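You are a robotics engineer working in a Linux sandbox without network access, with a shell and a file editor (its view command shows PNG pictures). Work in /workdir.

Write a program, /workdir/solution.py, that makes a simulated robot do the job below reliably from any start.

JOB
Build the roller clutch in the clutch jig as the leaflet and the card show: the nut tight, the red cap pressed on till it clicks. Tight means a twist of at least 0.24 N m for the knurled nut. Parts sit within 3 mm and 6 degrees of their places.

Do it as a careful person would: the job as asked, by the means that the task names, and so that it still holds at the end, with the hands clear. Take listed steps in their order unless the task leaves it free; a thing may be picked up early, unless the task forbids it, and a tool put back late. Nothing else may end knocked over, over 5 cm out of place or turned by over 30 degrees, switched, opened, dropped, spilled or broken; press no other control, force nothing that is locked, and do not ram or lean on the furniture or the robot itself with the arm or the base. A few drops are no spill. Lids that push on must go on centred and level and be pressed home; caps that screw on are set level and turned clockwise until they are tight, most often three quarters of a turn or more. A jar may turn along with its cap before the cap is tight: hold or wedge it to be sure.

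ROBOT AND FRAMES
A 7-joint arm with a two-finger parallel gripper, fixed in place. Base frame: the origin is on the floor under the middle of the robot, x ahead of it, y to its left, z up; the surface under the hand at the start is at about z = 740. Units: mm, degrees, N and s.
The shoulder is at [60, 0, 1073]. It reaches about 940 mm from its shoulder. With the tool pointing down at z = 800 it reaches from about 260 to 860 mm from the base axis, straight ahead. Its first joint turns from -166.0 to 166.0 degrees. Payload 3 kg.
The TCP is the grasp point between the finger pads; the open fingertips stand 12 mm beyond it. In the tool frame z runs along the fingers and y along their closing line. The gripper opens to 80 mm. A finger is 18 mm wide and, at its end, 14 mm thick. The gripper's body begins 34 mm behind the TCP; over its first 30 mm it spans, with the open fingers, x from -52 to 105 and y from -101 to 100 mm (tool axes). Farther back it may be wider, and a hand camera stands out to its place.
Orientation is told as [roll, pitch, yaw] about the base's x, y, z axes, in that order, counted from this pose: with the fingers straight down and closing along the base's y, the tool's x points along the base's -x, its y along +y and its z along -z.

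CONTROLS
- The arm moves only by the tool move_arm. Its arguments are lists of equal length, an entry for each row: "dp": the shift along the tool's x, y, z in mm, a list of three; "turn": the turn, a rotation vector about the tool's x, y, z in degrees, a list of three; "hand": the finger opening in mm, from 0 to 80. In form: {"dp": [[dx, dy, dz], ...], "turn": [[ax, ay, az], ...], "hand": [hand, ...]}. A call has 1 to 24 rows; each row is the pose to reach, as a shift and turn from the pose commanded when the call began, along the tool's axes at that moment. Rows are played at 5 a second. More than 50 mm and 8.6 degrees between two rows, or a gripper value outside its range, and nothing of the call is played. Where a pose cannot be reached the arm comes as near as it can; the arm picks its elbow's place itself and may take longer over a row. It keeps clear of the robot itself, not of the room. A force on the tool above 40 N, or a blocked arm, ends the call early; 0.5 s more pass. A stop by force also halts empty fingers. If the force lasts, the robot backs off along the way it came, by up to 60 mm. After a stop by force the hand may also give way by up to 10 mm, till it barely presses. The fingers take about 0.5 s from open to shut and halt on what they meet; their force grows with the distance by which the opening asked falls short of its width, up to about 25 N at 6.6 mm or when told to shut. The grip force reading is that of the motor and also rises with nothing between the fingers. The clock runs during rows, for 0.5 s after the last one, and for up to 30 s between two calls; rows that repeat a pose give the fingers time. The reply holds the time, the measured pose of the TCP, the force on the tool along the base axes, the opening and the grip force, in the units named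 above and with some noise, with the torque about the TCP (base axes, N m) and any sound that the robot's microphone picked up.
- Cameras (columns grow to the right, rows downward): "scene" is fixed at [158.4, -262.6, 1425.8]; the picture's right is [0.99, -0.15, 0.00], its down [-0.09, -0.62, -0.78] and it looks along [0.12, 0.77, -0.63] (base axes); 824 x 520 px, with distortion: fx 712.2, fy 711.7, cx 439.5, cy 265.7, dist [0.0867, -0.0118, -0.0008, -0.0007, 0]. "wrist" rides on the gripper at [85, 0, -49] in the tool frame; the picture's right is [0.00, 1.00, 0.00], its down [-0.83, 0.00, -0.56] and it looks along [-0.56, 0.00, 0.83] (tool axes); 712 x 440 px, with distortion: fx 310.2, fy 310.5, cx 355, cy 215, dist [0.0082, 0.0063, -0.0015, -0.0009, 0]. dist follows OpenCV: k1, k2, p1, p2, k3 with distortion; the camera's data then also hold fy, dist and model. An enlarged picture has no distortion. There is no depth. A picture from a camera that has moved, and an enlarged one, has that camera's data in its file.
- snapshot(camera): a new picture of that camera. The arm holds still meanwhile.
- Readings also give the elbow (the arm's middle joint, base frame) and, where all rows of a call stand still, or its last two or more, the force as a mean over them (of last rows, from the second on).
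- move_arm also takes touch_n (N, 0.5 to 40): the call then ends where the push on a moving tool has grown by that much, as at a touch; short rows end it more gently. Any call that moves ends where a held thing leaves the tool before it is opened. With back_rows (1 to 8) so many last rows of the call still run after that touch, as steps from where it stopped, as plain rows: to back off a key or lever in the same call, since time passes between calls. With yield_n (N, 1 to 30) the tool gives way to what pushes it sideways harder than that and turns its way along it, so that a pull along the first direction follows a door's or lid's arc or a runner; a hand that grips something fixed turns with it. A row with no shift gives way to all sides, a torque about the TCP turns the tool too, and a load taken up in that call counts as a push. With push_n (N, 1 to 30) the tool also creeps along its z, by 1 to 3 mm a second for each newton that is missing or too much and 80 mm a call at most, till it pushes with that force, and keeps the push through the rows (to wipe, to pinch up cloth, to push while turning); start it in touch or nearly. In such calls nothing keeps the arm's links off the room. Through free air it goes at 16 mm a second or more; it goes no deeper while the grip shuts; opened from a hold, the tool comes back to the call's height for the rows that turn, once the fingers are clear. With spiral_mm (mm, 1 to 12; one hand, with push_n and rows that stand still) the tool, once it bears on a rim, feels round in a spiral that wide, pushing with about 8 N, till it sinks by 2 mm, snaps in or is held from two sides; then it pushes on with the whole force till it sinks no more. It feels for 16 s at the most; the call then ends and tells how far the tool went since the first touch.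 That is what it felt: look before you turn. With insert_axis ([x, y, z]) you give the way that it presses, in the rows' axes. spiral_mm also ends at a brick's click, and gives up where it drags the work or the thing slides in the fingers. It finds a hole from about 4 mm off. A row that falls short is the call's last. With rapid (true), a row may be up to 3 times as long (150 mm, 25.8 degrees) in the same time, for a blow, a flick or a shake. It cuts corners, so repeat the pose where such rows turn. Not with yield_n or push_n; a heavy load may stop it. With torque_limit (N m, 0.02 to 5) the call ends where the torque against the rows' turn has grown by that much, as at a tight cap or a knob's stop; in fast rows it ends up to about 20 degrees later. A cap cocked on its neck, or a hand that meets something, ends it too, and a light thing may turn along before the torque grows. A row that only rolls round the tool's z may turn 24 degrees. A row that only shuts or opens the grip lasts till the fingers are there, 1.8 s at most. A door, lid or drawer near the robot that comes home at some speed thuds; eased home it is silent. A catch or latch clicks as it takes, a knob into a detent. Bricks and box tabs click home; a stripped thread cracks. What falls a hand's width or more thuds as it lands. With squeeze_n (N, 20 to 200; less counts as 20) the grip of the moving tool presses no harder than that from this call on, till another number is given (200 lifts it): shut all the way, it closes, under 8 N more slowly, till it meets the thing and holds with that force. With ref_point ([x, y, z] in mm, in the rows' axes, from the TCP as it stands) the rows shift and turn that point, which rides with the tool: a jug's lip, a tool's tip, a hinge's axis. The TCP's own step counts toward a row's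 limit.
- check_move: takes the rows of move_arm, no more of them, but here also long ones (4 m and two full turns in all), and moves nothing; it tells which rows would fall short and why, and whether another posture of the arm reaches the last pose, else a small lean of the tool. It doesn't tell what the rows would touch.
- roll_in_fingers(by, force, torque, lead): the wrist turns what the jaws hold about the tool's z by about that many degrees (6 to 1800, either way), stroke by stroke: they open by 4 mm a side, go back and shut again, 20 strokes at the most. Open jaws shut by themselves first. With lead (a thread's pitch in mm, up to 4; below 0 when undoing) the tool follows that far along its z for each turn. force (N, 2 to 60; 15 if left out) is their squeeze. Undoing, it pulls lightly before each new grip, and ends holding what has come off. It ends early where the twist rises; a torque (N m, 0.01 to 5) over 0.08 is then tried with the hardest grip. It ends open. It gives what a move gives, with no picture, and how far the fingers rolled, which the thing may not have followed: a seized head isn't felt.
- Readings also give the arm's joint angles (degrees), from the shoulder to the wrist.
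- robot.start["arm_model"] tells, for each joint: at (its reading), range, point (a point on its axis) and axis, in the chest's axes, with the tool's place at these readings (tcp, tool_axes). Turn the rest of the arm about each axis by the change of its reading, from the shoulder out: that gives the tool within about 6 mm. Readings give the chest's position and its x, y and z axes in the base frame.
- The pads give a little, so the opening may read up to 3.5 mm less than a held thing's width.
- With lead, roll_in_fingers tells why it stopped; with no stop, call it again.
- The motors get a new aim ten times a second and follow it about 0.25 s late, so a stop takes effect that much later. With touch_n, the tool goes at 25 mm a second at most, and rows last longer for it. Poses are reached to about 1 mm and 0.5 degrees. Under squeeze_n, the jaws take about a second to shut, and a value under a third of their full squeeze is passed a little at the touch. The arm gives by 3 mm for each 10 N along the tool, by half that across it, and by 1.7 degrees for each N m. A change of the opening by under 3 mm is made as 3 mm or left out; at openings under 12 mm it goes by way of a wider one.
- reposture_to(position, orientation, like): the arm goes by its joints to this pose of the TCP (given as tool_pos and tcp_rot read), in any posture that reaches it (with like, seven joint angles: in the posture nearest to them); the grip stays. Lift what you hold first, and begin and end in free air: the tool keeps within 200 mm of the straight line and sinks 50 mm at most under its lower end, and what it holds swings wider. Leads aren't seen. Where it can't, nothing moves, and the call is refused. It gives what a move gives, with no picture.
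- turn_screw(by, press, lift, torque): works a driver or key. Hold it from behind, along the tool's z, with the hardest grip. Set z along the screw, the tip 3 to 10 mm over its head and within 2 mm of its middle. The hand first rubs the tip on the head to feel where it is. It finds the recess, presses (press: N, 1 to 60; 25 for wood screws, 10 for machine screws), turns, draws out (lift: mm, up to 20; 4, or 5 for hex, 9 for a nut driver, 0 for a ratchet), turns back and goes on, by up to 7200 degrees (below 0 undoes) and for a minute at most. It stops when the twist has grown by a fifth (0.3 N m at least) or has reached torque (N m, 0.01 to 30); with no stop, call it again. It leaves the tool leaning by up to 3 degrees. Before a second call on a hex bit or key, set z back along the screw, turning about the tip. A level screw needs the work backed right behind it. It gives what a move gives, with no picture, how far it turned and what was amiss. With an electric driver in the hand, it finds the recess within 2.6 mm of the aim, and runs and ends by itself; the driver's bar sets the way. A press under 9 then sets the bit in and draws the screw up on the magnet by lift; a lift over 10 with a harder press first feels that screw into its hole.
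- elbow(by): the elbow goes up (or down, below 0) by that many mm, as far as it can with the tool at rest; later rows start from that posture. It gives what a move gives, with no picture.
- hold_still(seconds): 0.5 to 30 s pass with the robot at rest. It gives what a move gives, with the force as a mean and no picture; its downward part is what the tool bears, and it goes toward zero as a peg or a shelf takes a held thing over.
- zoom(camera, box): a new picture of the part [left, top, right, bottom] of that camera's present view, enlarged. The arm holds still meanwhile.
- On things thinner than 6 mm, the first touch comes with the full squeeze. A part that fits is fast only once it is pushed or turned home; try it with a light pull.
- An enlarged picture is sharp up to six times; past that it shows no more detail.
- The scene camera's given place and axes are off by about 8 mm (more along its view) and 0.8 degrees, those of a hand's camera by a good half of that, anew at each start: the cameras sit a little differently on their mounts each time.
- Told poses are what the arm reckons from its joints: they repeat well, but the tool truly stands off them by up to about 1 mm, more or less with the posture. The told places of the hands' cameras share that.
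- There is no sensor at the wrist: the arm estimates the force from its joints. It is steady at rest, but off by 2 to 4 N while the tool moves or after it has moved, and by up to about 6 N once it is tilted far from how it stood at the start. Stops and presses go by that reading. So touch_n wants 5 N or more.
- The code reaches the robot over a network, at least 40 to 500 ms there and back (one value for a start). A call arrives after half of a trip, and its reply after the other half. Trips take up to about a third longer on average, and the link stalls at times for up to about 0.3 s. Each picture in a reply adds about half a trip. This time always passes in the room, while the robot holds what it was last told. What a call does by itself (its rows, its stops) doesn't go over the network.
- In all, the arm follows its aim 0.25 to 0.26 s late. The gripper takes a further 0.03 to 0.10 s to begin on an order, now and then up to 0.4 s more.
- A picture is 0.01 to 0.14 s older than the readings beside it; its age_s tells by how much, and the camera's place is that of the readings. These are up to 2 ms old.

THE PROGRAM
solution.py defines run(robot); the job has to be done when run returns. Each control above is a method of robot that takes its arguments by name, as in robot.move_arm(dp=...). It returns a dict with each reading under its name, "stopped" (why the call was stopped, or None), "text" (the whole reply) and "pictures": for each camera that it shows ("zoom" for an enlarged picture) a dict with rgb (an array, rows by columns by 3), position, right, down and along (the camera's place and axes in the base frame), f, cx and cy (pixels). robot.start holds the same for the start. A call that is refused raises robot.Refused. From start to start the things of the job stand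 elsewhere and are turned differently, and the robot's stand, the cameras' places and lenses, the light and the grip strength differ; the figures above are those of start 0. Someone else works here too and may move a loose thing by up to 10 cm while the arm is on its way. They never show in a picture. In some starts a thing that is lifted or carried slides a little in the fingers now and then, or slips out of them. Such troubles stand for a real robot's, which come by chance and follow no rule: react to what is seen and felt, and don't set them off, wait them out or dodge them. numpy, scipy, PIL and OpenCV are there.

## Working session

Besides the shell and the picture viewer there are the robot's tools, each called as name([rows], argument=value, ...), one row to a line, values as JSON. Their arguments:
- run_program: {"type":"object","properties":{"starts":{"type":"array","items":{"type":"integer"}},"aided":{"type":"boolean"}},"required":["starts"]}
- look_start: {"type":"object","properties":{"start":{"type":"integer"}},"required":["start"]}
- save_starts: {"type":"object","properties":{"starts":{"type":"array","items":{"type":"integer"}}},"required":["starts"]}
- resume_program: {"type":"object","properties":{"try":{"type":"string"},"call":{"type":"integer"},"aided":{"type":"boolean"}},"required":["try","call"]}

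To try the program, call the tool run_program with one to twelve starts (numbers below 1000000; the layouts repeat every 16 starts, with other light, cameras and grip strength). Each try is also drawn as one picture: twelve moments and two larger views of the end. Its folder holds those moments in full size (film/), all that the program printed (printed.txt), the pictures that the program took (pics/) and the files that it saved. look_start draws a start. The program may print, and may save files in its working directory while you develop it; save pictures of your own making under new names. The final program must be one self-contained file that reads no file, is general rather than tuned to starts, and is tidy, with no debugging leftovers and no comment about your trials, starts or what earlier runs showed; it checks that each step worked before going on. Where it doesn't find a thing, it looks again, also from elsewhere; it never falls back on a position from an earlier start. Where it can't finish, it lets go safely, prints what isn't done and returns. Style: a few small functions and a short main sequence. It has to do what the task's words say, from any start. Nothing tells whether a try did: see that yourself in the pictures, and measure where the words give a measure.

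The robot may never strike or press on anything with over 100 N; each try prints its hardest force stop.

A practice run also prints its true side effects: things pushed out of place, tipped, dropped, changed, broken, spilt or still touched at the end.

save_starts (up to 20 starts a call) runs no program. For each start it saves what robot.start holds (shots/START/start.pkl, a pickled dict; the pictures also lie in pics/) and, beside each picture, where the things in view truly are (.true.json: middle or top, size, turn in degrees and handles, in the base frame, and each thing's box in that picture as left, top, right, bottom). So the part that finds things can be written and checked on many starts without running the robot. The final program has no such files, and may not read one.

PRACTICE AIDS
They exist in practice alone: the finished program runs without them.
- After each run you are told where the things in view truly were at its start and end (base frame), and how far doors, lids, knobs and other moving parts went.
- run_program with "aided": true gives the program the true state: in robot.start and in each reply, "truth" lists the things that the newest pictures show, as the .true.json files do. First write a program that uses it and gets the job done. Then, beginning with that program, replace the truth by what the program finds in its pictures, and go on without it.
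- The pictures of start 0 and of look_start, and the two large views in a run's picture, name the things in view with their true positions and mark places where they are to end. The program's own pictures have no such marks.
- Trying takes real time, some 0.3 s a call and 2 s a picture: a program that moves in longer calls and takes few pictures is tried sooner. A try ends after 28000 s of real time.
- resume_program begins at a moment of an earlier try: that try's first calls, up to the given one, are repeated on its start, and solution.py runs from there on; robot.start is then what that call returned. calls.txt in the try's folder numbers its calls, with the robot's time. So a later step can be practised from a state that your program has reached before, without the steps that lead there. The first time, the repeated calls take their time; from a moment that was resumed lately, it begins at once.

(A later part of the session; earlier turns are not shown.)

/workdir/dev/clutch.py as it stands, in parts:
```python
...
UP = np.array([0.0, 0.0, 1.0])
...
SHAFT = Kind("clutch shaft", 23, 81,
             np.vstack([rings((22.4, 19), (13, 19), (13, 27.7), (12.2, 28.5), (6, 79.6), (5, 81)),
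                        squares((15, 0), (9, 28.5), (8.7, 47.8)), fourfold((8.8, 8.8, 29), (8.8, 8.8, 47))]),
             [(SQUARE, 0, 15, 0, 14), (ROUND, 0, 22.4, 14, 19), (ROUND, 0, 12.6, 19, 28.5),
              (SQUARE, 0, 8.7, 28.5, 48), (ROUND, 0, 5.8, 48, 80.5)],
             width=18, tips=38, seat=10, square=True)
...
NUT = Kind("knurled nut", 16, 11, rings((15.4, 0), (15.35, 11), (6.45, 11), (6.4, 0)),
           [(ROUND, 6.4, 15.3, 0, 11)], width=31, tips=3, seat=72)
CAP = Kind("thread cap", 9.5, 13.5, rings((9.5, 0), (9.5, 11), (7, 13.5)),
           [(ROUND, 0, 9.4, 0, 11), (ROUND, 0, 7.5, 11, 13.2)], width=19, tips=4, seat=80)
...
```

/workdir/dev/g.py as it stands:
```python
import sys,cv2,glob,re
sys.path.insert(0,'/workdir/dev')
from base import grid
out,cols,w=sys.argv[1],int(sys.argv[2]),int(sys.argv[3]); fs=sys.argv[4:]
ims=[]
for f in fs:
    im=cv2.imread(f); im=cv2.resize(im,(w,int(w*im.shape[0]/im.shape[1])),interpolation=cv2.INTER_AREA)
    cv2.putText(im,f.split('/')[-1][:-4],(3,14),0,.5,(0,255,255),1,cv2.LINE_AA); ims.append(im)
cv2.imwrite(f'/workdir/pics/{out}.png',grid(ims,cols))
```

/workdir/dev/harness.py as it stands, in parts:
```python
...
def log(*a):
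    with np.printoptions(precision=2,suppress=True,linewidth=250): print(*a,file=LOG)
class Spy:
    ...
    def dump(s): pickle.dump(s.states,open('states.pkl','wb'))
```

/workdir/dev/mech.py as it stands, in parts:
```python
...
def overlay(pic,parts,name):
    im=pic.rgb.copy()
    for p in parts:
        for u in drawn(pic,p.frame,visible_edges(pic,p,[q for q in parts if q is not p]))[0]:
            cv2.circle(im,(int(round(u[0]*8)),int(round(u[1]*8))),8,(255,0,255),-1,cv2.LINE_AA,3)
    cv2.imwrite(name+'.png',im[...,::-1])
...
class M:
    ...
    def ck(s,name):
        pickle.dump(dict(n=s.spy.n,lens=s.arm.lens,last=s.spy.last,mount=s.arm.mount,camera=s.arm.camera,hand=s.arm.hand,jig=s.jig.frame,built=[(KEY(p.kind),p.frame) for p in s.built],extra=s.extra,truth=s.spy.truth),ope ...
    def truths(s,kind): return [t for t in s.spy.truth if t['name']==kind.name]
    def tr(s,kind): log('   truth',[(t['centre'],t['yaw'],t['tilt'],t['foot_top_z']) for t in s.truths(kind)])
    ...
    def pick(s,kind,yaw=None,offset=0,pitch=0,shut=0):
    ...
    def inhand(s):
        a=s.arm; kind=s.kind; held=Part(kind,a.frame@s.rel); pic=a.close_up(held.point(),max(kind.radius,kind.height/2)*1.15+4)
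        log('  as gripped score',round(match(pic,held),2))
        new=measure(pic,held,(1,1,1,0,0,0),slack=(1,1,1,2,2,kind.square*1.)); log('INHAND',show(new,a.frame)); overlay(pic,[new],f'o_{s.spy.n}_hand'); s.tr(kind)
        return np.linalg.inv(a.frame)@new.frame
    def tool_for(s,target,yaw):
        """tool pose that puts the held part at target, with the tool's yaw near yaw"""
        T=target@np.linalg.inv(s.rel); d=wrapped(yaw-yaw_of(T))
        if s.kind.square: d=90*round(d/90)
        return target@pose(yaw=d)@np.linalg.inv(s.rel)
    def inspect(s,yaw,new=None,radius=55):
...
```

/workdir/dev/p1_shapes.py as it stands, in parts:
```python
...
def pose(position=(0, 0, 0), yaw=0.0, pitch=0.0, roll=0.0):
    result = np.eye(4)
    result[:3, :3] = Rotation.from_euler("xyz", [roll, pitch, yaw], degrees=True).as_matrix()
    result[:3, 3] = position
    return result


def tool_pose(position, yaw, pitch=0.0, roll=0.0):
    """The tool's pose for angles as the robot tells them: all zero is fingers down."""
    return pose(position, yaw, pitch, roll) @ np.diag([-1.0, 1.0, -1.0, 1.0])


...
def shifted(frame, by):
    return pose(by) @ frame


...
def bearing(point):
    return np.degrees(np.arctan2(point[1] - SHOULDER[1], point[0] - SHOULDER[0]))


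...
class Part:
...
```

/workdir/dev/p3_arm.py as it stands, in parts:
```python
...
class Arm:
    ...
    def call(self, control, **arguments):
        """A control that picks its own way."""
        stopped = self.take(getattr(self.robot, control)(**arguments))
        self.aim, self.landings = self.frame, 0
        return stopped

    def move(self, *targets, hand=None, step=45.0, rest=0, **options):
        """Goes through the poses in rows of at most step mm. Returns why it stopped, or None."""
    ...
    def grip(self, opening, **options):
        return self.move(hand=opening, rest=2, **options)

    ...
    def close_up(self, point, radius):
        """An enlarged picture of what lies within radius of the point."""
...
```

View /workdir/pics/a.png

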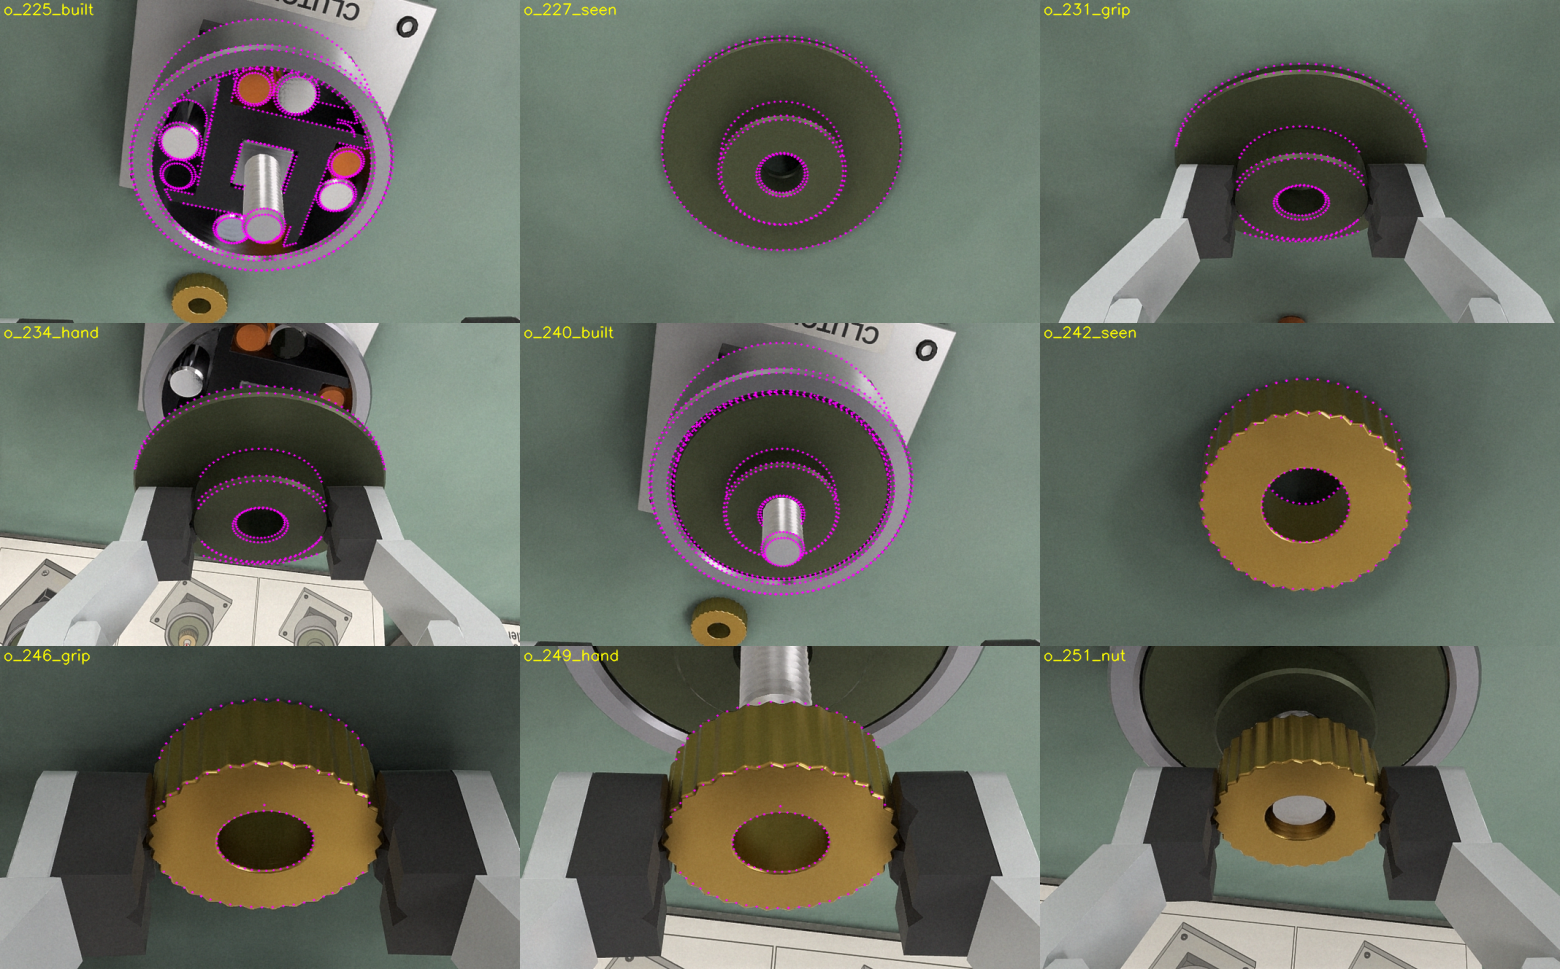

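```bash
cd /workdir; R=$(ls -d runs/012*); sed -n '/#187/,/#199/p' $R/log.txt | cut -c1-300; cat > solution.py <<'EOF'
import sys; sys.path.insert(0,'/workdir/dev')
from mech import *
def run(robot):
    m=M(robot,'/workdir/runs/012_start7/ck_nuton.pkl'); a=m.arm
    J=m.jig.frame; ahead=bearing(J[:3,3]); top=m.built[0].frame@pose(UP*81)
    for i in range(4):
        a.call('roll_in_fingers',by=720,force=15,torque=0.3,lead=1.75); log(a.reply['text'])
        pic=a.close_up(top[:3,3]-UP*10,30); overlay(pic,[],f'o_{m.spy.n}_nut'); m.tr(NUT)
    m.ck('nut')
    m.spy.dump()
EOF
```

```text
  #187 t250.3 move_a {'n': 8, 'd': [-107.7, -199.3, 14.9], 'h': 80.0} -> [636.0, -83.4, 840.0] [-0.3, 0.0, -8.3] F [-0.4, 0.4, 1.0] Tz -0.18 op 79.8 0.1 j3 -80.1  
  #188 zoom {'camera': 'wrist', 'box': [300, 153, 419, 226]} 
SEEN rubber spring [635.63 -82.37 740.31] ypr [-153.    0.    0.] s0.84 [635.0, -83.0, 750.0] -153.0
  #189 t252.0 move_a {'n': 3, 'd': [-0.4, 0.8, 60.0], 'h': 26.0} -> [636.1, -82.2, 780.1] [0.2, -0.2, -8.2] F [-0.6, 1.4, 0.8] Tz -0.11 op 26.3 0.0 j3 -74.1  
  #190 t253.3 move_a {'n': 3, 'd': [0.1, -0.0, 15.0], 'h': 26.0, 'touch_n': 8} -> [636.0, -81.8, 764.7] [0.1, -0.2, -8.1] F [0.3, -0.7, 2.4] Tz -0.01 op 26.3 0.1 j3 -72.4  
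  #191 t254.6 move_a {'n': 2, 'd': [0.0, 0.0, 0.0], 'h': 0.0} -> [636.0, -81.9, 764.8] [0.1, -0.2, -8.1] F [0.3, -1.0, 3.0] Tz -0.02 op 0.0 15.7 j3 -72.4  {'mean force': [0.11, -0.94, 2.63]}
  #192 zoom {'camera': 'wrist', 'box': [282, 257, 436, 352]} 
GRIPPED rubber spring [636.74 -78.46 740.31] ypr [-153.    0.    0.] s0.00 | tool rubber spring [-0.16  3.47 24.49] ypr [-35.1    0.22 179.97] s0.00
  #193 t256.3 move_a {'n': 3, 'd': [0.0, 0.0, -115.0], 'h': 0.0} -> [635.8, -82.6, 880.3] [0.1, -0.3, -8.2] F [0.7, 1.0, 0.9] Tz 0.05 op 0.0 15.8 j3 -84.1  
  #194 t260.0 move_a {'n': 15, 'd': [94.7, 169.0, 42.5], 'h': 0.0} -> [565.6, 99.0, 838.2] [0.0, -0.2, 90.6] F [-0.3, 0.9, 1.5] Tz -0.07 op 0.0 16.1 j3 -78.7  
  #195 zoom {'camera': 'wrist', 'box': [294, 258, 448, 353]} 
  as gripped score -0.01
INHAND rubber spring [ 1.69  4.19 25.85] ypr [-3.5100e+01  1.7000e-01  1.7989e+02] s0.25
   truth [([580.0, 135.0, 788.0], -36.0, 0, [778.0, 798.0]), ([544.0, 152.0, 788.0], -88.0, 0, [778.0, 798.0]), ([526.0, 115.0, 788.0], -138.0, 0, [778.0, 798.0]), ([571.0, -75.0, 750.0], -162.0, 0, [740.0, 760.0])]
  #196 t262.9 move_a {'n': 9, 'd': [0.1, -0.1, 22.3], 'h': 0.0, 'touch_n': 6} -> [566.2, 98.5, 815.7] [0.0, -0.2, 90.5] F [-0.4, 0.8, 1.0] Tz -0.13 op 0.0 15.2 j3 -75.6  
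PUT None [ 0.13  0.14 12.9 ]
  #197 t264.3 move_a {'n': 2, 'd': [0.0, 0.0, 0.0], 'h': 18.0} -> [566.1, 98.6, 815.8] [-0.1, -0.2, 90.5] F [-0.5, 1.1, 1.4] Tz -0.15 op 17.9 0.0 j3 -75.6  {'mean force': [-0.4, 0.93, 1.16]}
  #198 t265.2 move_a {'n': 1, 'd': [-0.1, 0.1, -40.0], 'h': 18.0} -> [566.4, 99.1, 855.8] [-0.1, -0.2, 90.6] F [0.4, 0.2, -0.2] Tz -0.17 op 17.9 0.0 j3 -80.9  
  #199 t268.1 move_a {'n': 11, 'd': [-65.1, 92.7, 15.6], 'h': 80.0} -> [472.9, 163.0, 840.0] [0.0, 0.1, 21.8] F [0.8, -0.9, 1.2] Tz -0.08 op 80.1 0.0 j3 -82.4  
```

resume_program(try="012_start7", call=251, aided=true)

```text
start 7: the program ran to its end; ended at 500 s after 8 calls; force stops 0; side effects: none; picture: runs/013_start7/film.png
truly, at the start (base frame, mm): clutch shaft middle [389.0, 314.0, 780.0], turned -45.0 degrees; bronze bush middle [409.0, 153.0, 744.0], turned 8.0 degrees; clutch drum middle [640.0, 298.0, 755.0], turned -79.0 degrees; cam star middle [511.0, 392.0, 750.0], turned 0.0 degrees; rubber spring middle [604.0, -149.0, 750.0], turned -53.0 degrees; steel roller middle [545.0, -114.0, 750.0], turned 93.0 degrees; rubber spring middle [545.0, 293.0, 750.0], turned -148.0 degrees; steel roller middle [672.0, -161.0, 750.0], turned -38.0 degrees; rubber spring middle [671.0, 10.0, 750.0], turned -137.0 degrees; steel roller middle [473.0, 163.0, 750.0], turned -177.0 degrees; rubber spring middle [635.0, -83.0, 750.0], turned -153.0 degrees; steel roller middle [616.0, 32.0, 750.0], turned 93.0 degrees; clutch cover middle [467.0, -57.0, 746.0], turned 22.0 degrees; knurled nut middle [677.0, 121.0, 745.0], turned -176.0 degrees; thread cap middle [631.0, 119.0, 747.0], turned -1.0 degrees; grey plug middle [369.0, 588.0, 747.0], turned -90.0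 degrees
truly, at the end (base frame, mm): clutch shaft middle [552.0, 125.0, 790.0], turned -88.0 degrees; clutch drum middle [553.0, 125.0, 788.0], turned -105.0 degrees; cam star middle [552.0, 125.0, 789.0], turned 2.0 degrees; rubber spring middle [571.0, -75.0, 750.0], turned -162.0 degrees; clutch cover middle [553.0, 125.0, 805.0], turned 46.0 degrees; knurled nut middle [552.0, 125.0, 817.0], turned 178.0 degrees; thread cap middle [631.0, 119.0, 747.0], turned -1.0 degrees; clutch leaflet middle [852.0, 82.0, 873.0], turned -88.0 degrees; clutch card middle [864.0, 433.0, 829.0], turned -89.0 degrees
ck nut 259;
```

```bash
cd /workdir; R=$(ls -d runs/013*); grep -vE "^(chest|elbow|joint|t:|tool_pos|tcp_rot|wrist|opening|grasp)" $R/log.txt | cut -c1-600; python3 dev/g.py a 2 520 $(ls $R/o_*.png | sort -t_ -k3 -n | tail -9)
```

```text
  #252 t387.9 roll_i {'by': 720, 'force': 15, 'torque': 0.3, 'lead': 1.75} -> [552.3, 125.2, 833.9] [0.9, 0.2, 13.8] F [0.6, 0.9, 0.4] Tz -0.18 op 48.1 0.1 j3 -32.3  {'mean force': [0.41, 0.78, 0.75], 'fingers rolled': 720.0, 'strokes': 6}
mean force: [0.41, 0.78, 0.75]
fingers rolled: 720.0
strokes: 6
  #253 zoom {'camera': 'wrist', 'box': [211, 218, 513, 404]} 
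   truth [([552.0, 125.0, 824.0], -174.0, 0, [819.0, 830.0])]
  #254 t439.1 roll_i {'by': 720, 'force': 15, 'torque': 0.3, 'lead': 1.75} -> [552.1, 125.0, 831.8] [1.0, 0.3, 13.4] F [-0.9, 0.6, 0.8] Tz -0.1 op 47.8 0.0 j3 -11.9  {'mean force': [-0.84, 0.65, 0.58], 'fingers rolled': 720.0, 'strokes': 6}
mean force: [-0.84, 0.65, 0.58]
fingers rolled: 720.0
strokes: 6
  #255 zoom {'camera': 'wrist', 'box': [209, 222, 516, 411]} 
   truth [([552.0, 125.0, 821.0], -178.0, 0, [815.0, 826.0])]
  #256 t488.1 roll_i {'by': 720, 'force': 15, 'torque': 0.3, 'lead': 1.75} -> [551.8, 124.6, 829.9] [1.0, -0.1, 12.9] F [-0.1, 0.5, 0.4] Tz 0.01 op 47.3 0.1 j3 -8.5  {'mean force': [-0.14, 0.86, 0.31], 'fingers rolled': 720.0, 'strokes': 6}
mean force: [-0.14, 0.86, 0.31]
fingers rolled: 720.0
strokes: 6
  #257 zoom {'camera': 'wrist', 'box': [208, 226, 519, 418]} 
   truth [([552.0, 125.0, 817.0], 180.0, 0, [812.0, 823.0])]
  #258 t499.7 roll_i {'by': 720, 'force': 15, 'torque': 0.3, 'lead': 1.75} -> [551.9, 124.7, 830.0] [0.9, -0.2, 4.7] F [0.3, 0.8, 1.0] Tz 0.07 op 47.1 0.0 j3 -9.7 the twist at the wrist rose to the torque asked for {'mean force': [0.34, 0.76, 0.88], 'fingers rolled': 2.0, 'strokes': 2}
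mean force: [0.34, 0.76, 0.88]
fingers rolled: 2.0
strokes: 2
stopped: the twist at the wrist rose to the torque asked for
  #259 zoom {'camera': 'wrist', 'box': [208, 225, 519, 418]} 
   truth [([552.0, 125.0, 817.0], 178.0, 0, [812.0, 823.0])]
CHECKPOINT nut 259
```

```bash
cd /workdir
cat > solution.py <<'EOF'
import sys; sys.path.insert(0,'/workdir/dev')
from mech import *
def run(robot):
    m=M(robot,'/workdir/runs/013_start7/ck_nut.pkl'); a=m.arm
    J=m.jig.frame; ahead=bearing(J[:3,3]); top=m.built[0].frame@pose(UP*81)
    log(m.truths(NUT),m.truths(SHAFT))
    a.hand=47
    a.move(shifted(a.aim,UP*60),hand=60)
    m.inspect(ahead,Part(NUT,m.built[0].frame@pose(UP*62)))
    m.pick(CAP); t=m.built[0].frame@pose(UP*81)
    T=m.tool_for(t,ahead)
    a.move(shifted(T,UP*(m.arm.aim[2,3]-T[2,3])),shifted(T,UP*10),rest=1); m.inhand()
    st=a.move(shifted(T,UP*-15),step=1.5,touch_n=6); log('PUT',st,a.frame[:3,3]-T[:3,3])
    pic=a.close_up(t[:3,3],25); overlay(pic,[],f'o_{m.spy.n}_cap'); m.tr(CAP)
    m.ck('capon')
    for i in range(10):
        a.move(shifted(a.aim,-UP*1.2),rest=2); a.aim=shifted(T,UP*(z0:=(a.frame[2,3]-T[2,3] if i==0 else z0-1.2)))
        if a.force[2]>30: break
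    pic=a.close_up(t[:3,3],25); overlay(pic,[],f'o_{m.spy.n}_cap'); m.tr(CAP)
    m.spy.dump()
EOF
```

```text
(no output)
```

resume_program(try="013_start7", call=259, aided=true)

```text
start 7: the program ran to its end; ended at 532 s after 26 calls; force stops 0; side effects: clutch shaft is still touched; picture: runs/014_start7/film.png
truly, at the start (base frame, mm): clutch shaft middle [389.0, 314.0, 780.0], turned -45.0 degrees; bronze bush middle [409.0, 153.0, 744.0], turned 8.0 degrees; clutch drum middle [640.0, 298.0, 755.0], turned -79.0 degrees; cam star middle [511.0, 392.0, 750.0], turned 0.0 degrees; rubber spring middle [604.0, -149.0, 750.0], turned -53.0 degrees; steel roller middle [545.0, -114.0, 750.0], turned 93.0 degrees; rubber spring middle [545.0, 293.0, 750.0], turned -148.0 degrees; steel roller middle [672.0, -161.0, 750.0], turned -38.0 degrees; rubber spring middle [671.0, 10.0, 750.0], turned -137.0 degrees; steel roller middle [473.0, 163.0, 750.0], turned -177.0 degrees; rubber spring middle [635.0, -83.0, 750.0], turned -153.0 degrees; steel roller middle [616.0, 32.0, 750.0], turned 93.0 degrees; clutch cover middle [467.0, -57.0, 746.0], turned 22.0 degrees; knurled nut middle [677.0, 121.0, 745.0], turned -176.0 degrees; thread cap middle [631.0, 119.0, 747.0], turned -1.0 degrees; grey plug middle [369.0, 588.0, 747.0], turned -90.0 degrees
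truly, at the end (base frame, mm): clutch shaft middle [552.0, 125.0, 790.0], turned -88.0 degrees; clutch drum middle [553.0, 125.0, 788.0], turned -105.0 degrees; rubber spring middle [571.0, -75.0, 750.0], turned -162.0 degrees; clutch cover middle [553.0, 125.0, 805.0], turned 46.0 degrees; knurled nut middle [552.0, 125.0, 817.0], turned 178.0 degrees; thread cap middle [631.0, 119.0, 747.0], turned -1.0 degrees; clutch leaflet middle [852.0, 82.0, 873.0], turned -88.0 degrees; clutch card middle [864.0, 433.0, 829.0], turned -89.0 degrees
ck capon 274;
```

```bash
cd /workdir; R=$(ls -d runs/014*); grep -vE "BUILT (rubber|steel|bronze)|zoom \{" $R/log.txt | cut -c1-700; python3 dev/g.py a 3 520 $(ls $R/o_*.png | sort -t_ -k3 -n | tail -9)
```

```text
[{'name': 'knurled nut', 'centre': [552.0, 125.0, 817.0], 'size': [32.0, 32.0, 11.0], 'yaw': 178.0, 'tilt': 0, 'foot_top_z': [812.0, 823.0]}] [{'name': 'clutch shaft', 'centre': [552.0, 125.0, 790.0], 'size': [46.0, 46.0, 81.0], 'yaw': -88.0, 'tilt': 0, 'foot_top_z': [750.0, 831.0]}]
  #260 t501.1 move_a {'n': 2, 'd': [-0.2, 0.9, -60.0], 'h': 60.0} -> [551.5, 124.9, 890.0] [0.8, -0.2, 4.7] F [0.0, 0.1, 0.4] Tz -0.25 op 60.1 0.0 j3 -11.5  
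  #261 t502.1 move_a {'n': 1, 'd': [-0.0, 0.0, -0.0], 'h': 60.0} -> [551.7, 124.9, 889.8] [0.9, -0.2, 4.7] F [0.0, 0.1, 0.4] Tz -0.24 op 60.1 0.0 j3 -11.4  {'mean force': [-0.15, 0.13, 0.41]}
  #262 t503.4 move_a {'n': 3, 'd': [-0.3, 0.4, 9.6], 'h': 80.0} -> [552.0, 125.1, 880.1] [0.3, 0.0, 14.2] F [-0.5, 0.4, 1.5] Tz -0.02 op 80.1 0.1 j3 -10.3  
BUILT clutch shaft [ 0.52 -0.   10.  ] ypr [-0.02 -0.    0.  ] s0.68
BUILT clutch drum [ 1.12 -0.27 33.  ] ypr [ 0.64 -0.   -0.  ] s0.75
BUILT cam star [ 0.99  0.89 39.  ] ypr [-0.05 -0.   -0.  ] s0.00
BUILT clutch cover [ 0.88 -0.39 59.  ] ypr [-0.01  0.   -0.  ] s0.64
BUILT knurled nut [ 3.0e-01 -5.0e-02  7.2e+01] ypr [-1.22 -0.    0.  ] s0.64
   truth [([552.0, 125.0, 817.0], 178.0, 0, [812.0, 823.0])]
  #264 t506.5 move_a {'n': 5, 'd': [-75.0, -25.7, 46.4], 'h': 80.0} -> [630.9, 118.7, 833.7] [0.1, 0.2, 11.7] F [0.5, 0.8, 2.4] Tz -0.14 op 80.1 0.1 j3 -9.2  
SEEN thread cap [631.1  119.91 740.31] ypr [-1. -0.  0.] s0.71 [631.0, 119.0, 747.0] -1.0
  #266 t508.2 move_a {'n': 3, 'd': [-0.4, 0.9, 60.0], 'h': 33.0} -> [631.2, 119.8, 774.0] [0.1, 0.1, 11.7] F [0.2, 0.8, 1.7] Tz -0.02 op 32.8 0.0 j3 -7.3  
  #267 t509.5 move_a {'n': 3, 'd': [0.0, 0.0, 17.5], 'h': 33.0, 'touch_n': 8} -> [630.9, 119.7, 768.7] [0.1, 0.3, 11.7] F [0.2, -0.3, 2.8] Tz 0.03 op 32.8 0.1 j3 -7.1 stopped in row 2: the force on the tool changed by as much as was asked; the commanded pose now lies on the row's line, as far along as the tool got {'stopped in row 2': "the force on the tool changed by as much as was asked; the commanded pose now lies on the row's line, as far along as the tool got"}
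  #268 t510.8 move_a {'n': 2, 'd': [0.0, -0.0, -0.0], 'h': 0.0} -> [630.6, 119.9, 769.0] [-0.2, 0.0, 11.8] F [-0.6, -0.5, 1.6] Tz -0.04 op 0.0 16.2 j3 -7.4  {'mean force': [-0.2, -0.28, 1.57]}
GRIPPED thread cap [628.13 117.18 740.31] ypr [-1. -0.  0.] s0.00 | tool thread cap [ 2.97 -2.06 28.7 ] ypr [-1.672e+02 -4.000e-02 -1.798e+02] s0.00
  #270 t512.6 move_a {'n': 3, 'd': [0.0, 0.0, -115.0], 'h': 0.0} -> [630.5, 120.1, 883.8] [-0.3, -0.1, 11.7] F [0.3, 1.7, -0.4] Tz -0.16 op 0.0 16.8 j3 -10.0  
  #271 t514.1 move_a {'n': 4, 'd': [72.9, 23.7, 13.6], 'h': 0.0} -> [554.6, 128.0, 870.1] [-0.2, -0.1, 14.1] F [-0.6, -0.7, 0.1] Tz -0.04 op 0.0 16.6 j3 -9.0  
  as gripped score -0.03
INHAND thread cap [ 4.9  -2.23 29.68] ypr [-167.2    -0.31 -179.94] s0.09
   truth [([631.0, 119.0, 747.0], -1.0, 0, [740.0, 753.0])]
  #273 t518.6 move_a {'n': 17, 'd': [-0.0, 0.1, 25.0], 'h': 0.0, 'touch_n': 6} -> [554.8, 128.0, 845.4] [-0.2, -0.1, 14.5] F [-1.1, -0.5, 1.7] Tz -0.02 op 0.0 16.8 j3 -8.3  
PUT None [ -0.02  -0.26 -14.6 ]
   truth [([631.0, 119.0, 747.0], -1.0, 0, [740.0, 753.0])]
CHECKPOINT capon 274
  #275 t520.2 move_a {'n': 3, 'd': [0.0, 0.0, 1.2], 'h': 0.0} -> [555.2, 127.9, 844.3] [-0.2, -0.1, 14.5] F [-0.2, 0.4, 2.2] Tz 0.03 op 0.0 16.7 j3 -8.3  {'mean force': [-0.33, 0.38, 1.82]}
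  #276 t521.5 move_a {'n': 3, 'd': [0.0, 0.0, 1.2], 'h': 0.0} -> [555.0, 128.1, 843.5] [-0.2, -0.1, 14.5] F [-0.1, 0.7, 3.0] Tz 0.05 op 0.0 16.5 j3 -8.2  {'mean force': [-0.1, 0.37, 2.93]}
  #277 t522.8 move_a {'n': 3, 'd': [0.0, 0.0, 1.2], 'h': 0.0} -> [555.1, 128.2, 843.5] [-0.2, -0.1, 14.5] F [-1.2, 0.0, 6.6] Tz 0.04 op 0.0 16.4 j3 -8.2  {'mean force': [-1.16, 0.09, 7.11]}
  #278 t524.1 move_a {'n': 3, 'd': [0.0, 0.0, 1.2], 'h': 0.0} -> [555.3, 128.3, 843.5] [-0.2, -0.1, 14.5] F [-1.9, 0.0, 11.4] Tz 0.05 op 0.0 16.7 j3 -8.2  {'mean force': [-1.77, -0.05, 9.7]}
  #279 t525.5 move_a {'n': 3, 'd': [0.0, 0.0, 1.2], 'h': 0.0} -> [555.5, 128.3, 843.4] [-0.2, -0.1, 14.5] F [-3.0, -0.4, 11.7] Tz 0.05 op 0.0 16.8 j3 -8.2  {'mean force': [-2.77, -0.31, 11.94]}
  #280 t526.8 move_a {'n': 3, 'd': [0.0, 0.0, 1.2], 'h': 0.0} -> [555.5, 128.3, 843.4] [-0.2, -0.1, 14.5] F [-4.1, -0.5, 14.6] Tz 0.07 op 0.0 16.8 j3 -8.2  {'mean force': [-3.85, -0.67, 14.63]}
  #281 t528.1 move_a {'n': 3, 'd': [0.0, 0.0, 1.2], 'h': 0.0} -> [555.5, 128.4, 843.3] [-0.2, -0.1, 14.5] F [-4.6, -0.9, 17.0] Tz 0.06 op 0.0 17.0 j3 -8.2  {'mean force': [-4.66, -0.89, 16.92]}
  #282 t529.4 move_a {'n': 3, 'd': [0.0, 0.0, 1.2], 'h': 0.0} -> [555.6, 128.3, 843.3] [-0.2, -0.1, 14.5] F [-5.5, -1.2, 19.3] Tz 0.05 op 0.0 16.8 j3 -8.2  {'mean force': [-5.28, -1.06, 19.22]}
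  #283 t530.7 move_a {'n': 3, 'd': [0.0, 0.0, 1.2], 'h': 0.0} -> [555.7, 128.3, 843.3] [-0.2, -0.1, 14.5] F [-6.9, -1.7, 23.8] Tz 0.05 op 0.0 17.0 j3 -8.2  {'mean force': [-6.92, -1.48, 23.92]}
  #284 t532.0 move_a {'n': 3, 'd': [0.0, 0.0, 1.2], 'h': 0.0} -> [555.5, 128.3, 843.2] [-0.2, -0.3, 14.5] F [-4.3, -1.4, 25.3] Tz 0.04 op 0.0 16.3 j3 -8.2  {'mean force': [-4.29, -1.27, 25.23]}
   truth [([631.0, 119.0, 747.0], -1.0, 0, [740.0, 753.0])]
```

View /workdir/pics/a.png

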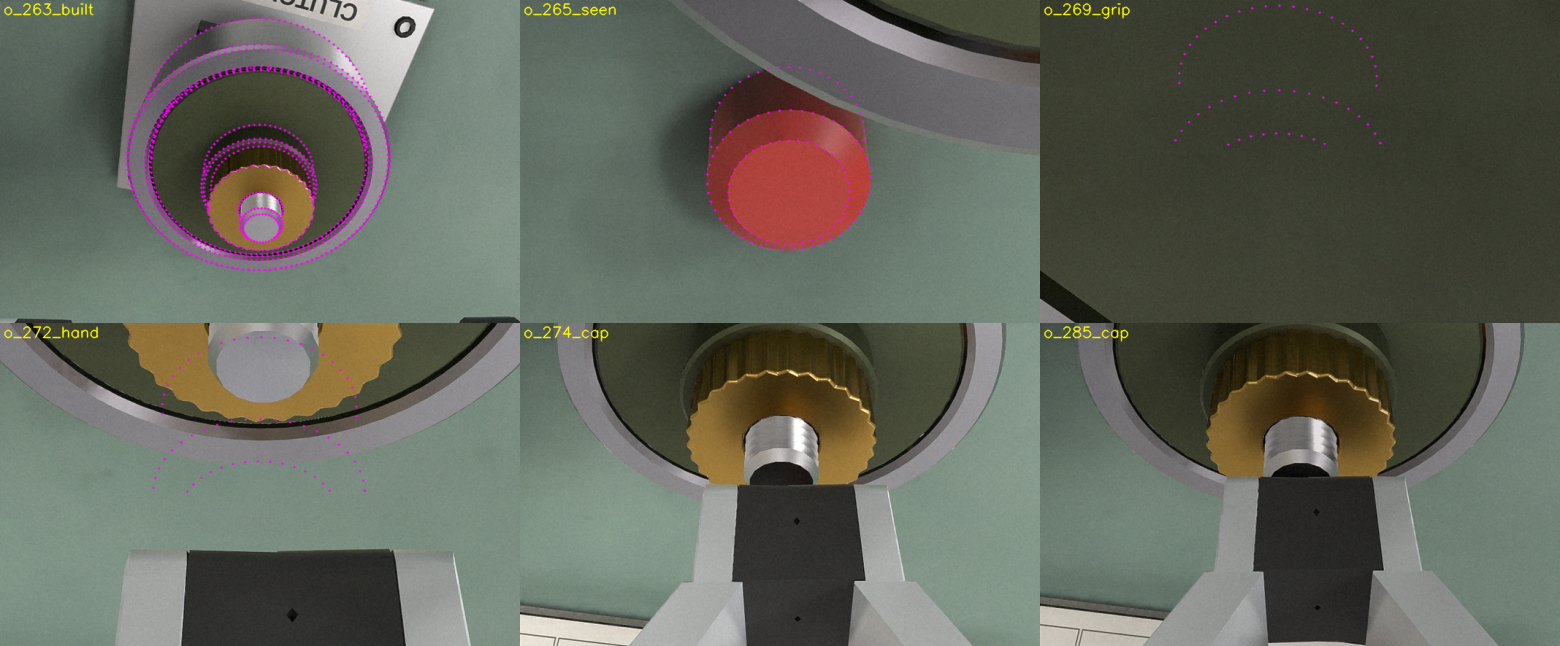

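```bash
cd /workdir; cat > solution.py <<'EOF'
import sys; sys.path.insert(0,'/workdir/dev')
from mech import *
def run(robot):
    m=M(robot,'/workdir/runs/013_start7/ck_nut.pkl'); a=m.arm
    J=m.jig.frame; ahead=bearing(J[:3,3]); top=m.built[0].frame@pose(UP*81)
    a.hand=47
    a.move(tool_pose(m.built[0].frame[:3,3]+UP*(62+3+12),ahead),rest=1)
    a.grip(0); A=a.aim
    for d in list(range(1,9))+[6,4,2,0,-1,-2]:
        a.move(A@pose(yaw=d*0.5),rest=2); log(d*.5,a.reply['wrist_torque'])
    a.grip(47); a.close_up(top[:3,3]-UP*10,30); m.tr(NUT)
    a.move(shifted(a.aim,UP*60),hand=60)
    a.move(tool_pose(a.aim[:3,3],ahead+90),tool_pose(a.aim[:3,3],ahead+165))
    m.pick(CAP,yaw=175,pitch=-16); t=m.built[0].frame@pose(UP*81)
    T=m.tool_for(t,175)
    a.move(shifted(T,UP*(m.arm.aim[2,3]-T[2,3])),shifted(T,UP*10),rest=1); m.inhand()
    st=a.move(shifted(T,UP*-15),step=1.5,touch_n=6); log('PUT',st,a.frame[:3,3]-T[:3,3])
    pic=a.close_up(t[:3,3],25); overlay(pic,[],f'o_{m.spy.n}_cap'); m.tr(CAP)
    m.ck('capon')
    a.grip(30); a.move(shifted(a.aim,UP*30)); a.move(tool_pose(t[:3,3]+UP*35,175),rest=1)
    pic=a.close_up(t[:3,3],25); overlay(pic,[],f'o_{m.spy.n}_cap'); m.tr(CAP)
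    a.grip(0); a.move(shifted(a.aim,-UP*30),step=1.5,touch_n=6); A=a.aim
    for i in range(1,14):
        a.aim=shifted(A,-UP*1.2*(i-1)); a.move(shifted(A,-UP*1.2*i),rest=2)
        if a.force[2]>33: break
    a.aim=shifted(A,-UP*1.2*i); a.move(shifted(A,UP*15),hand=0); a.grip(60)
    pic=a.close_up(t[:3,3],25); overlay(pic,[],f'o_{m.spy.n}_cap'); m.tr(CAP)
    m.spy.dump()
EOF
```

```text
(no output)
```

resume_program(try="013_start7", call=259, aided=true)

```text
start 7: the program ran to its end; ended at 571 s after 53 calls; force stops 0; side effects: none; picture: runs/015_start7/film.png
truly, at the start (base frame, mm): clutch shaft middle [389.0, 314.0, 780.0], turned -45.0 degrees; bronze bush middle [409.0, 153.0, 744.0], turned 8.0 degrees; clutch drum middle [640.0, 298.0, 755.0], turned -79.0 degrees; cam star middle [511.0, 392.0, 750.0], turned 0.0 degrees; rubber spring middle [604.0, -149.0, 750.0], turned -53.0 degrees; steel roller middle [545.0, -114.0, 750.0], turned 93.0 degrees; rubber spring middle [545.0, 293.0, 750.0], turned -148.0 degrees; steel roller middle [672.0, -161.0, 750.0], turned -38.0 degrees; rubber spring middle [671.0, 10.0, 750.0], turned -137.0 degrees; steel roller middle [473.0, 163.0, 750.0], turned -177.0 degrees; rubber spring middle [635.0, -83.0, 750.0], turned -153.0 degrees; steel roller middle [616.0, 32.0, 750.0], turned 93.0 degrees; clutch cover middle [467.0, -57.0, 746.0], turned 22.0 degrees; knurled nut middle [677.0, 121.0, 745.0], turned -176.0 degrees; thread cap middle [631.0, 119.0, 747.0], turned -1.0 degrees; grey plug middle [369.0, 588.0, 747.0], turned -90.0 degrees
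truly, at the end (base frame, mm): clutch shaft middle [552.0, 125.0, 790.0], turned -88.0 degrees; clutch drum middle [553.0, 125.0, 788.0], turned -105.0 degrees; rubber spring middle [571.0, -75.0, 750.0], turned -162.0 degrees; clutch cover middle [552.0, 125.0, 805.0], turned 46.0 degrees; knurled nut middle [552.0, 125.0, 817.0], turned 179.0 degrees; thread cap middle [577.0, 136.0, 809.0], turned -146.0 degrees; clutch leaflet middle [852.0, 82.0, 873.0], turned -88.0 degrees; clutch card middle [864.0, 433.0, 829.0], turned -89.0 degrees
ck capon 291;
```

```bash
cd /workdir; R=$(ls -d runs/015*); grep -vE "BUILT (rubber|steel|bronze)|zoom \{" $R/log.txt | sed -e "s/{'mean force[^}]*\]}//" -e 's/; the commanded pose.*//' | cut -c1-400; python3 dev/g.py a 3 520 $(ls $R/o_*.png | sort -t_ -k3 -n | tail -9)
```

```text
  #260 t501.3 move_a {'n': 3, 'd': [-0.6, 1.0, 2.6], 'h': 47} -> [552.5, 126.2, 827.7] [0.1, 0.1, 14.3] F [-0.5, -0.2, 0.7] Tz -0.17 op 47.1 0.1 j3 -8.5  
  #261 t502.6 move_a {'n': 2, 'd': [0.0, 0.0, 0.0], 'h': 0.0} -> [552.4, 125.1, 827.7] [0.2, 0.0, 14.2] F [2.1, -2.1, 0.6] Tz -0.19 op 30.7 21.1 j3 -8.4  
  #262 t504.0 move_a {'n': 3, 'd': [0.0, 0.0, 0.0], 'h': 0.0} -> [552.4, 125.0, 827.7] [0.3, 0.1, 13.7] F [0.6, -0.4, 0.7] Tz -0.18 op 30.7 20.6 j3 -8.4  
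0.5 [0.02, 0.12, -0.18]
  #263 t505.3 move_a {'n': 3, 'd': [0.0, 0.0, 0.0], 'h': 0.0} -> [552.4, 125.0, 827.7] [0.3, 0.1, 13.7] F [0.5, -0.2, 0.9] Tz -0.2 op 30.7 21.0 j3 -8.4  
1.0 [0.01, 0.1, -0.2]
  #264 t506.6 move_a {'n': 3, 'd': [0.0, -0.0, 0.0], 'h': 0.0} -> [552.1, 125.0, 827.7] [0.2, -0.1, 12.9] F [1.5, -0.2, 0.9] Tz -0.17 op 30.7 20.8 j3 -8.6  
1.5 [-0.01, 0.19, -0.17]
  #265 t507.9 move_a {'n': 3, 'd': [0.0, 0.0, 0.0], 'h': 0.0} -> [552.2, 125.4, 827.7] [0.1, 0.2, 12.4] F [-0.5, -0.3, 0.4] Tz -0.12 op 30.7 20.7 j3 -8.9  
2.0 [-0.08, 0.08, -0.12]
  #266 t509.2 move_a {'n': 3, 'd': [0.0, -0.0, 0.0], 'h': 0.0} -> [552.3, 125.3, 827.7] [0.2, 0.2, 12.0] F [0.1, -0.8, 0.4] Tz -0.03 op 30.7 21.4 j3 -8.8  
2.5 [0.0, 0.09, -0.03]
  #267 t510.5 move_a {'n': 3, 'd': [-0.0, -0.0, 0.0], 'h': 0.0} -> [552.3, 125.2, 827.7] [0.2, 0.1, 11.7] F [-0.1, -1.3, -0.2] Tz -0.09 op 30.7 21.6 j3 -8.8  
3.0 [0.11, 0.04, -0.09]
  #268 t511.8 move_a {'n': 3, 'd': [0.0, 0.0, 0.0], 'h': 0.0} -> [552.4, 125.2, 827.7] [0.1, -0.1, 11.1] F [0.0, -0.8, 0.2] Tz -0.04 op 30.7 21.5 j3 -9.0  
3.5 [0.09, 0.01, -0.04]
  #269 t513.1 move_a {'n': 3, 'd': [0.0, 0.0, 0.0], 'h': 0.0} -> [552.4, 125.1, 827.7] [0.1, -0.2, 10.5] F [0.1, -0.7, 0.5] Tz -0.12 op 30.7 20.9 j3 -9.1  
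4.0 [0.07, 0.02, -0.12]
  #270 t514.4 move_a {'n': 3, 'd': [-0.0, 0.0, 0.0], 'h': 0.0} -> [552.3, 125.3, 827.7] [0.0, -0.1, 11.1] F [1.9, -1.8, 0.0] Tz -0.13 op 30.7 20.7 j3 -9.2  
3.0 [0.01, -0.01, -0.13]
  #271 t515.7 move_a {'n': 3, 'd': [0.0, -0.0, 0.0], 'h': 0.0} -> [552.4, 125.4, 827.7] [0.0, 0.0, 12.2] F [0.7, 0.6, 0.4] Tz -0.16 op 30.7 21.9 j3 -8.9  
2.0 [0.01, 0.06, -0.16]
  #272 t517.1 move_a {'n': 3, 'd': [0.0, -0.0, 0.0], 'h': 0.0} -> [552.4, 125.3, 827.7] [0.0, 0.1, 13.0] F [0.9, -0.3, 1.2] Tz -0.26 op 30.7 20.8 j3 -8.7  
1.0 [-0.03, 0.13, -0.26]
  #273 t518.4 move_a {'n': 3, 'd': [0.0, 0.0, 0.0], 'h': 0.0} -> [552.4, 125.1, 827.7] [0.0, 0.0, 14.1] F [1.9, -2.1, 1.4] Tz -0.31 op 30.7 20.9 j3 -8.6  
0.0 [0.05, -0.07, -0.31]
  #274 t519.7 move_a {'n': 3, 'd': [0.0, 0.0, 0.0], 'h': 0.0} -> [552.4, 125.1, 827.7] [0.0, 0.0, 14.4] F [2.0, -1.5, 1.4] Tz -0.39 op 30.7 21.0 j3 -8.5  
-0.5 [0.04, -0.03, -0.39]
  #275 t521.0 move_a {'n': 3, 'd': [0.0, 0.0, 0.0], 'h': 0.0} -> [552.4, 125.1, 827.7] [0.0, 0.0, 15.0] F [1.7, -1.4, 1.0] Tz -0.45 op 30.7 20.9 j3 -8.4  
-1.0 [0.04, -0.05, -0.45]
  #276 t522.3 move_a {'n': 2, 'd': [0.0, -0.0, 0.0], 'h': 47.0} -> [552.0, 125.3, 827.6] [0.0, 0.0, 15.2] F [-0.8, -0.3, 0.1] Tz -0.1 op 46.5 0.1 j3 -8.3  
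   truth [([552.0, 125.0, 817.0], 179.0, 0, [812.0, 823.0])]
  #278 t523.7 move_a {'n': 2, 'd': [0.1, 0.1, -60.0], 'h': 60.0} -> [551.9, 125.6, 887.1] [0.0, 0.0, 15.2] F [0.2, 0.3, -0.5] Tz -0.07 op 59.5 0.0 j3 -9.7  
  #279 t528.4 move_a {'n': 20, 'd': [0.0, 0.0, 0.0], 'h': 60.0} -> [552.4, 125.4, 886.8] [0.3, 0.1, 164.4] F [-1.7, 1.3, 0.3] Tz -0.15 op 59.5 0.0 j3 8.1  
  #280 t529.5 move_a {'n': 2, 'd': [0.0, 0.0, 0.0], 'h': 60.0} -> [551.6, 126.0, 886.9] [0.3, 0.1, 179.5] F [0.4, 0.4, 0.6] Tz 0.0 op 59.5 0.1 j3 9.9  
  #281 t531.4 move_a {'n': 5, 'd': [100.9, 7.6, 56.6], 'h': 80.0} -> [652.9, 116.6, 830.4] [-0.3, -16.1, 175.1] F [-0.5, 0.5, 0.8] Tz 0.06 op 79.6 0.0 j3 6.6  
SEEN thread cap [630.67 119.57 740.31] ypr [-1.  0. -0.] s0.85 [631.0, 119.0, 747.0] -1.0
  #283 t533.2 move_a {'n': 3, 'd': [-5.9, -0.6, 60.8], 'h': 33.0} -> [630.5, 119.4, 773.7] [0.2, -16.2, 174.9] F [-0.2, 0.9, 1.1] Tz -0.07 op 32.8 0.1 j3 6.8  
  #284 t534.5 move_a {'n': 3, 'd': [4.8, -0.0, 16.8], 'h': 33.0, 'touch_n': 8} -> [631.1, 119.4, 756.8] [0.2, -16.2, 174.9] F [-0.5, -0.2, 2.3] Tz -0.2 op 32.8 0.1 j3 6.8  
  #285 t535.9 move_a {'n': 2, 'd': [0.0, 0.0, 0.0], 'h': 0.0} -> [630.9, 119.3, 756.7] [-0.3, -16.0, 175.1] F [-0.8, 0.5, 2.7] Tz -0.11 op 18.2 21.2 j3 6.9  
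GRIPPED thread cap [628.21 119.18 740.31] ypr [-1. -0. -0.] s0.19 | tool thread cap [ 1.95  0.44 16.49] ypr [ -4.14  15.94 178.57] s0.19
  #287 t537.5 move_a {'n': 3, 'd': [-31.7, 0.0, -110.5], 'h': 0.0} -> [630.3, 120.1, 871.1] [0.1, -15.9, 174.9] F [-0.3, 0.3, 0.7] Tz -0.09 op 18.2 21.0 j3 7.0  
  #288 t539.0 move_a {'n': 4, 'd': [-69.1, 0.3, 33.9], 'h': 0.0} -> [554.7, 125.9, 858.0] [-0.2, -16.1, 175.0] F [0.0, -0.2, 0.7] Tz -0.06 op 18.2 20.9 j3 8.9  
  as gripped score 0.07
INHAND thread cap [ 2.62 -0.54 15.05] ypr [ -4.14  15.87 177.39] s0.66
   truth [([555.0, 126.0, 850.0], 0.0, 2, [843.0, 857.0])]
  #290 t542.4 move_a {'n': 17, 'd': [6.9, 0.1, 24.1], 'h': 0.0, 'touch_n': 6} -> [555.4, 126.4, 846.0] [-0.2, -16.1, 175.0] F [0.1, 0.2, 2.7] Tz -0.13 op 18.2 21.1 j3 8.9 stopped in row 11: the force on the tool changed by as much as was asked
PUT stopped in row 11: the force on the tool changed by as much as was asked
   truth [([556.0, 126.0, 838.0], 0.0, 2, [830.0, 845.0])]
CHECKPOINT capon 291
  #292 t543.8 move_a {'n': 2, 'd': [-0.0, -0.0, 0.0], 'h': 30.0} -> [555.3, 126.5, 845.9] [-0.2, -16.1, 175.0] F [-0.2, 0.4, 1.8] Tz -0.13 op 30.4 0.0 j3 8.9  
  #293 t544.7 move_a {'n': 1, 'd': [-8.3, -0.1, -28.8], 'h': 30.0} -> [554.7, 126.0, 875.3] [-0.2, -16.1, 175.0] F [-0.1, 1.2, -1.2] Tz -0.09 op 30.4 0.1 j3 9.3  
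  #294 t546.2 move_a {'n': 4, 'd': [0.1, 0.4, 9.9], 'h': 30.0} -> [552.6, 125.9, 866.4] [-0.2, -0.2, 175.0] F [-0.1, 1.0, 2.1] Tz -0.12 op 30.4 0.0 j3 8.1  
   truth [([577.0, 137.0, 809.0], -146.0, 180, [802.0, 816.0])]
  #296 t547.8 move_a {'n': 2, 'd': [0.0, 0.0, 0.0], 'h': 0.0} -> [552.7, 125.7, 866.2] [0.0, 0.1, 175.0] F [-0.1, 0.0, 1.3] Tz -0.15 op 0.0 15.3 j3 8.0  
  #297 t552.1 move_a {'n': 20, 'd': [0.0, 0.0, 28.6], 'h': 0.0, 'touch_n': 6} -> [552.3, 125.8, 843.3] [0.0, 0.1, 175.0] F [-0.6, 0.5, 2.9] Tz -0.12 op 0.0 15.3 j3 7.6 stopped in row 18: the force on the tool changed by as much as was asked
  #298 t553.5 move_a {'n': 3, 'd': [0.0, 0.0, 1.2], 'h': 0.0} -> [552.3, 125.8, 843.3] [0.0, 0.1, 175.0] F [-1.0, 0.3, 5.4] Tz -0.14 op 0.0 15.3 j3 7.6  
  #299 t554.8 move_a {'n': 3, 'd': [0.0, 0.0, 1.2], 'h': 0.0} -> [552.3, 125.8, 843.3] [0.0, 0.1, 175.0] F [-2.0, 0.2, 7.5] Tz -0.15 op 0.0 15.4 j3 7.7  
  #300 t556.1 move_a {'n': 3, 'd': [0.0, 0.0, 1.2], 'h': 0.0} -> [552.3, 125.8, 843.3] [0.0, 0.1, 175.0] F [-3.9, -0.5, 12.2] Tz -0.16 op 0.0 14.7 j3 7.7  
  #301 t557.4 move_a {'n': 3, 'd': [0.0, 0.0, 1.2], 'h': 0.0} -> [552.3, 125.8, 843.3] [0.0, 0.1, 175.0] F [-4.6, -0.5, 14.5] Tz -0.14 op 0.0 15.0 j3 7.7  
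  #302 t558.7 move_a {'n': 3, 'd': [0.0, 0.0, 1.2], 'h': 0.0} -> [552.3, 125.9, 843.3] [0.0, 0.1, 175.0] F [-5.2, -0.7, 16.7] Tz -0.14 op 0.0 15.1 j3 7.7  
  #303 t560.0 move_a {'n': 3, 'd': [0.0, 0.0, 1.2], 'h': 0.0} -> [552.4, 125.9, 843.3] [0.0, 0.1, 175.0] F [-6.3, -0.8, 19.2] Tz -0.13 op 0.0 15.0 j3 7.7  
  #304 t561.3 move_a {'n': 3, 'd': [0.0, 0.0, 1.2], 'h': 0.0} -> [552.4, 125.9, 843.3] [0.0, 0.2, 175.0] F [-6.9, -1.0, 21.5] Tz -0.17 op 0.0 15.3 j3 7.7  
  #305 t562.6 move_a {'n': 3, 'd': [0.0, 0.0, 1.2], 'h': 0.0} -> [552.6, 125.9, 843.3] [0.0, 0.2, 175.0] F [-8.7, -1.7, 26.0] Tz -0.15 op 0.0 15.0 j3 7.7  
  #306 t564.0 move_a {'n': 3, 'd': [0.0, 0.0, 1.2], 'h': 0.0} -> [552.6, 125.9, 843.3] [0.0, 0.2, 174.9] F [-9.5, -1.9, 28.5] Tz -0.19 op 0.0 14.9 j3 7.7  
  #307 t565.3 move_a {'n': 3, 'd': [0.0, 0.0, 1.2], 'h': 0.0} -> [552.8, 125.9, 843.3] [0.0, 0.1, 174.9] F [-10.4, -2.1, 30.8] Tz -0.16 op 0.0 15.3 j3 7.7  
  #308 t566.6 move_a {'n': 3, 'd': [0.0, 0.0, 1.2], 'h': 0.0} -> [552.7, 125.6, 843.5] [0.0, 0.2, 174.9] F [-11.0, -2.2, 33.0] Tz -0.19 op 0.0 14.8 j3 7.7  
  #309 t567.9 move_a {'n': 3, 'd': [0.0, 0.0, 1.2], 'h': 0.0} -> [553.0, 125.7, 843.5] [0.0, 0.2, 174.8] F [-11.6, -2.3, 35.3] Tz -0.2 op 0.0 15.7 j3 7.7  
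  #310 t568.8 move_a {'n': 1, 'd': [-0.0, -0.0, -29.4], 'h': 0.0} -> [552.3, 126.1, 857.5] [0.0, 0.0, 175.0] F [0.1, 1.3, -0.5] Tz -0.19 op 0.0 14.9 j3 8.4  
  #311 t570.3 move_a {'n': 2, 'd': [0.0, 0.0, 0.0], 'h': 60.0} -> [552.6, 126.1, 857.9] [0.0, 0.1, 175.0] F [-0.4, 1.2, 0.3] Tz -0.18 op 59.5 0.1 j3 8.4  
   truth [([577.0, 136.0, 809.0], -146.0, 180, [802.0, 816.0])]
```

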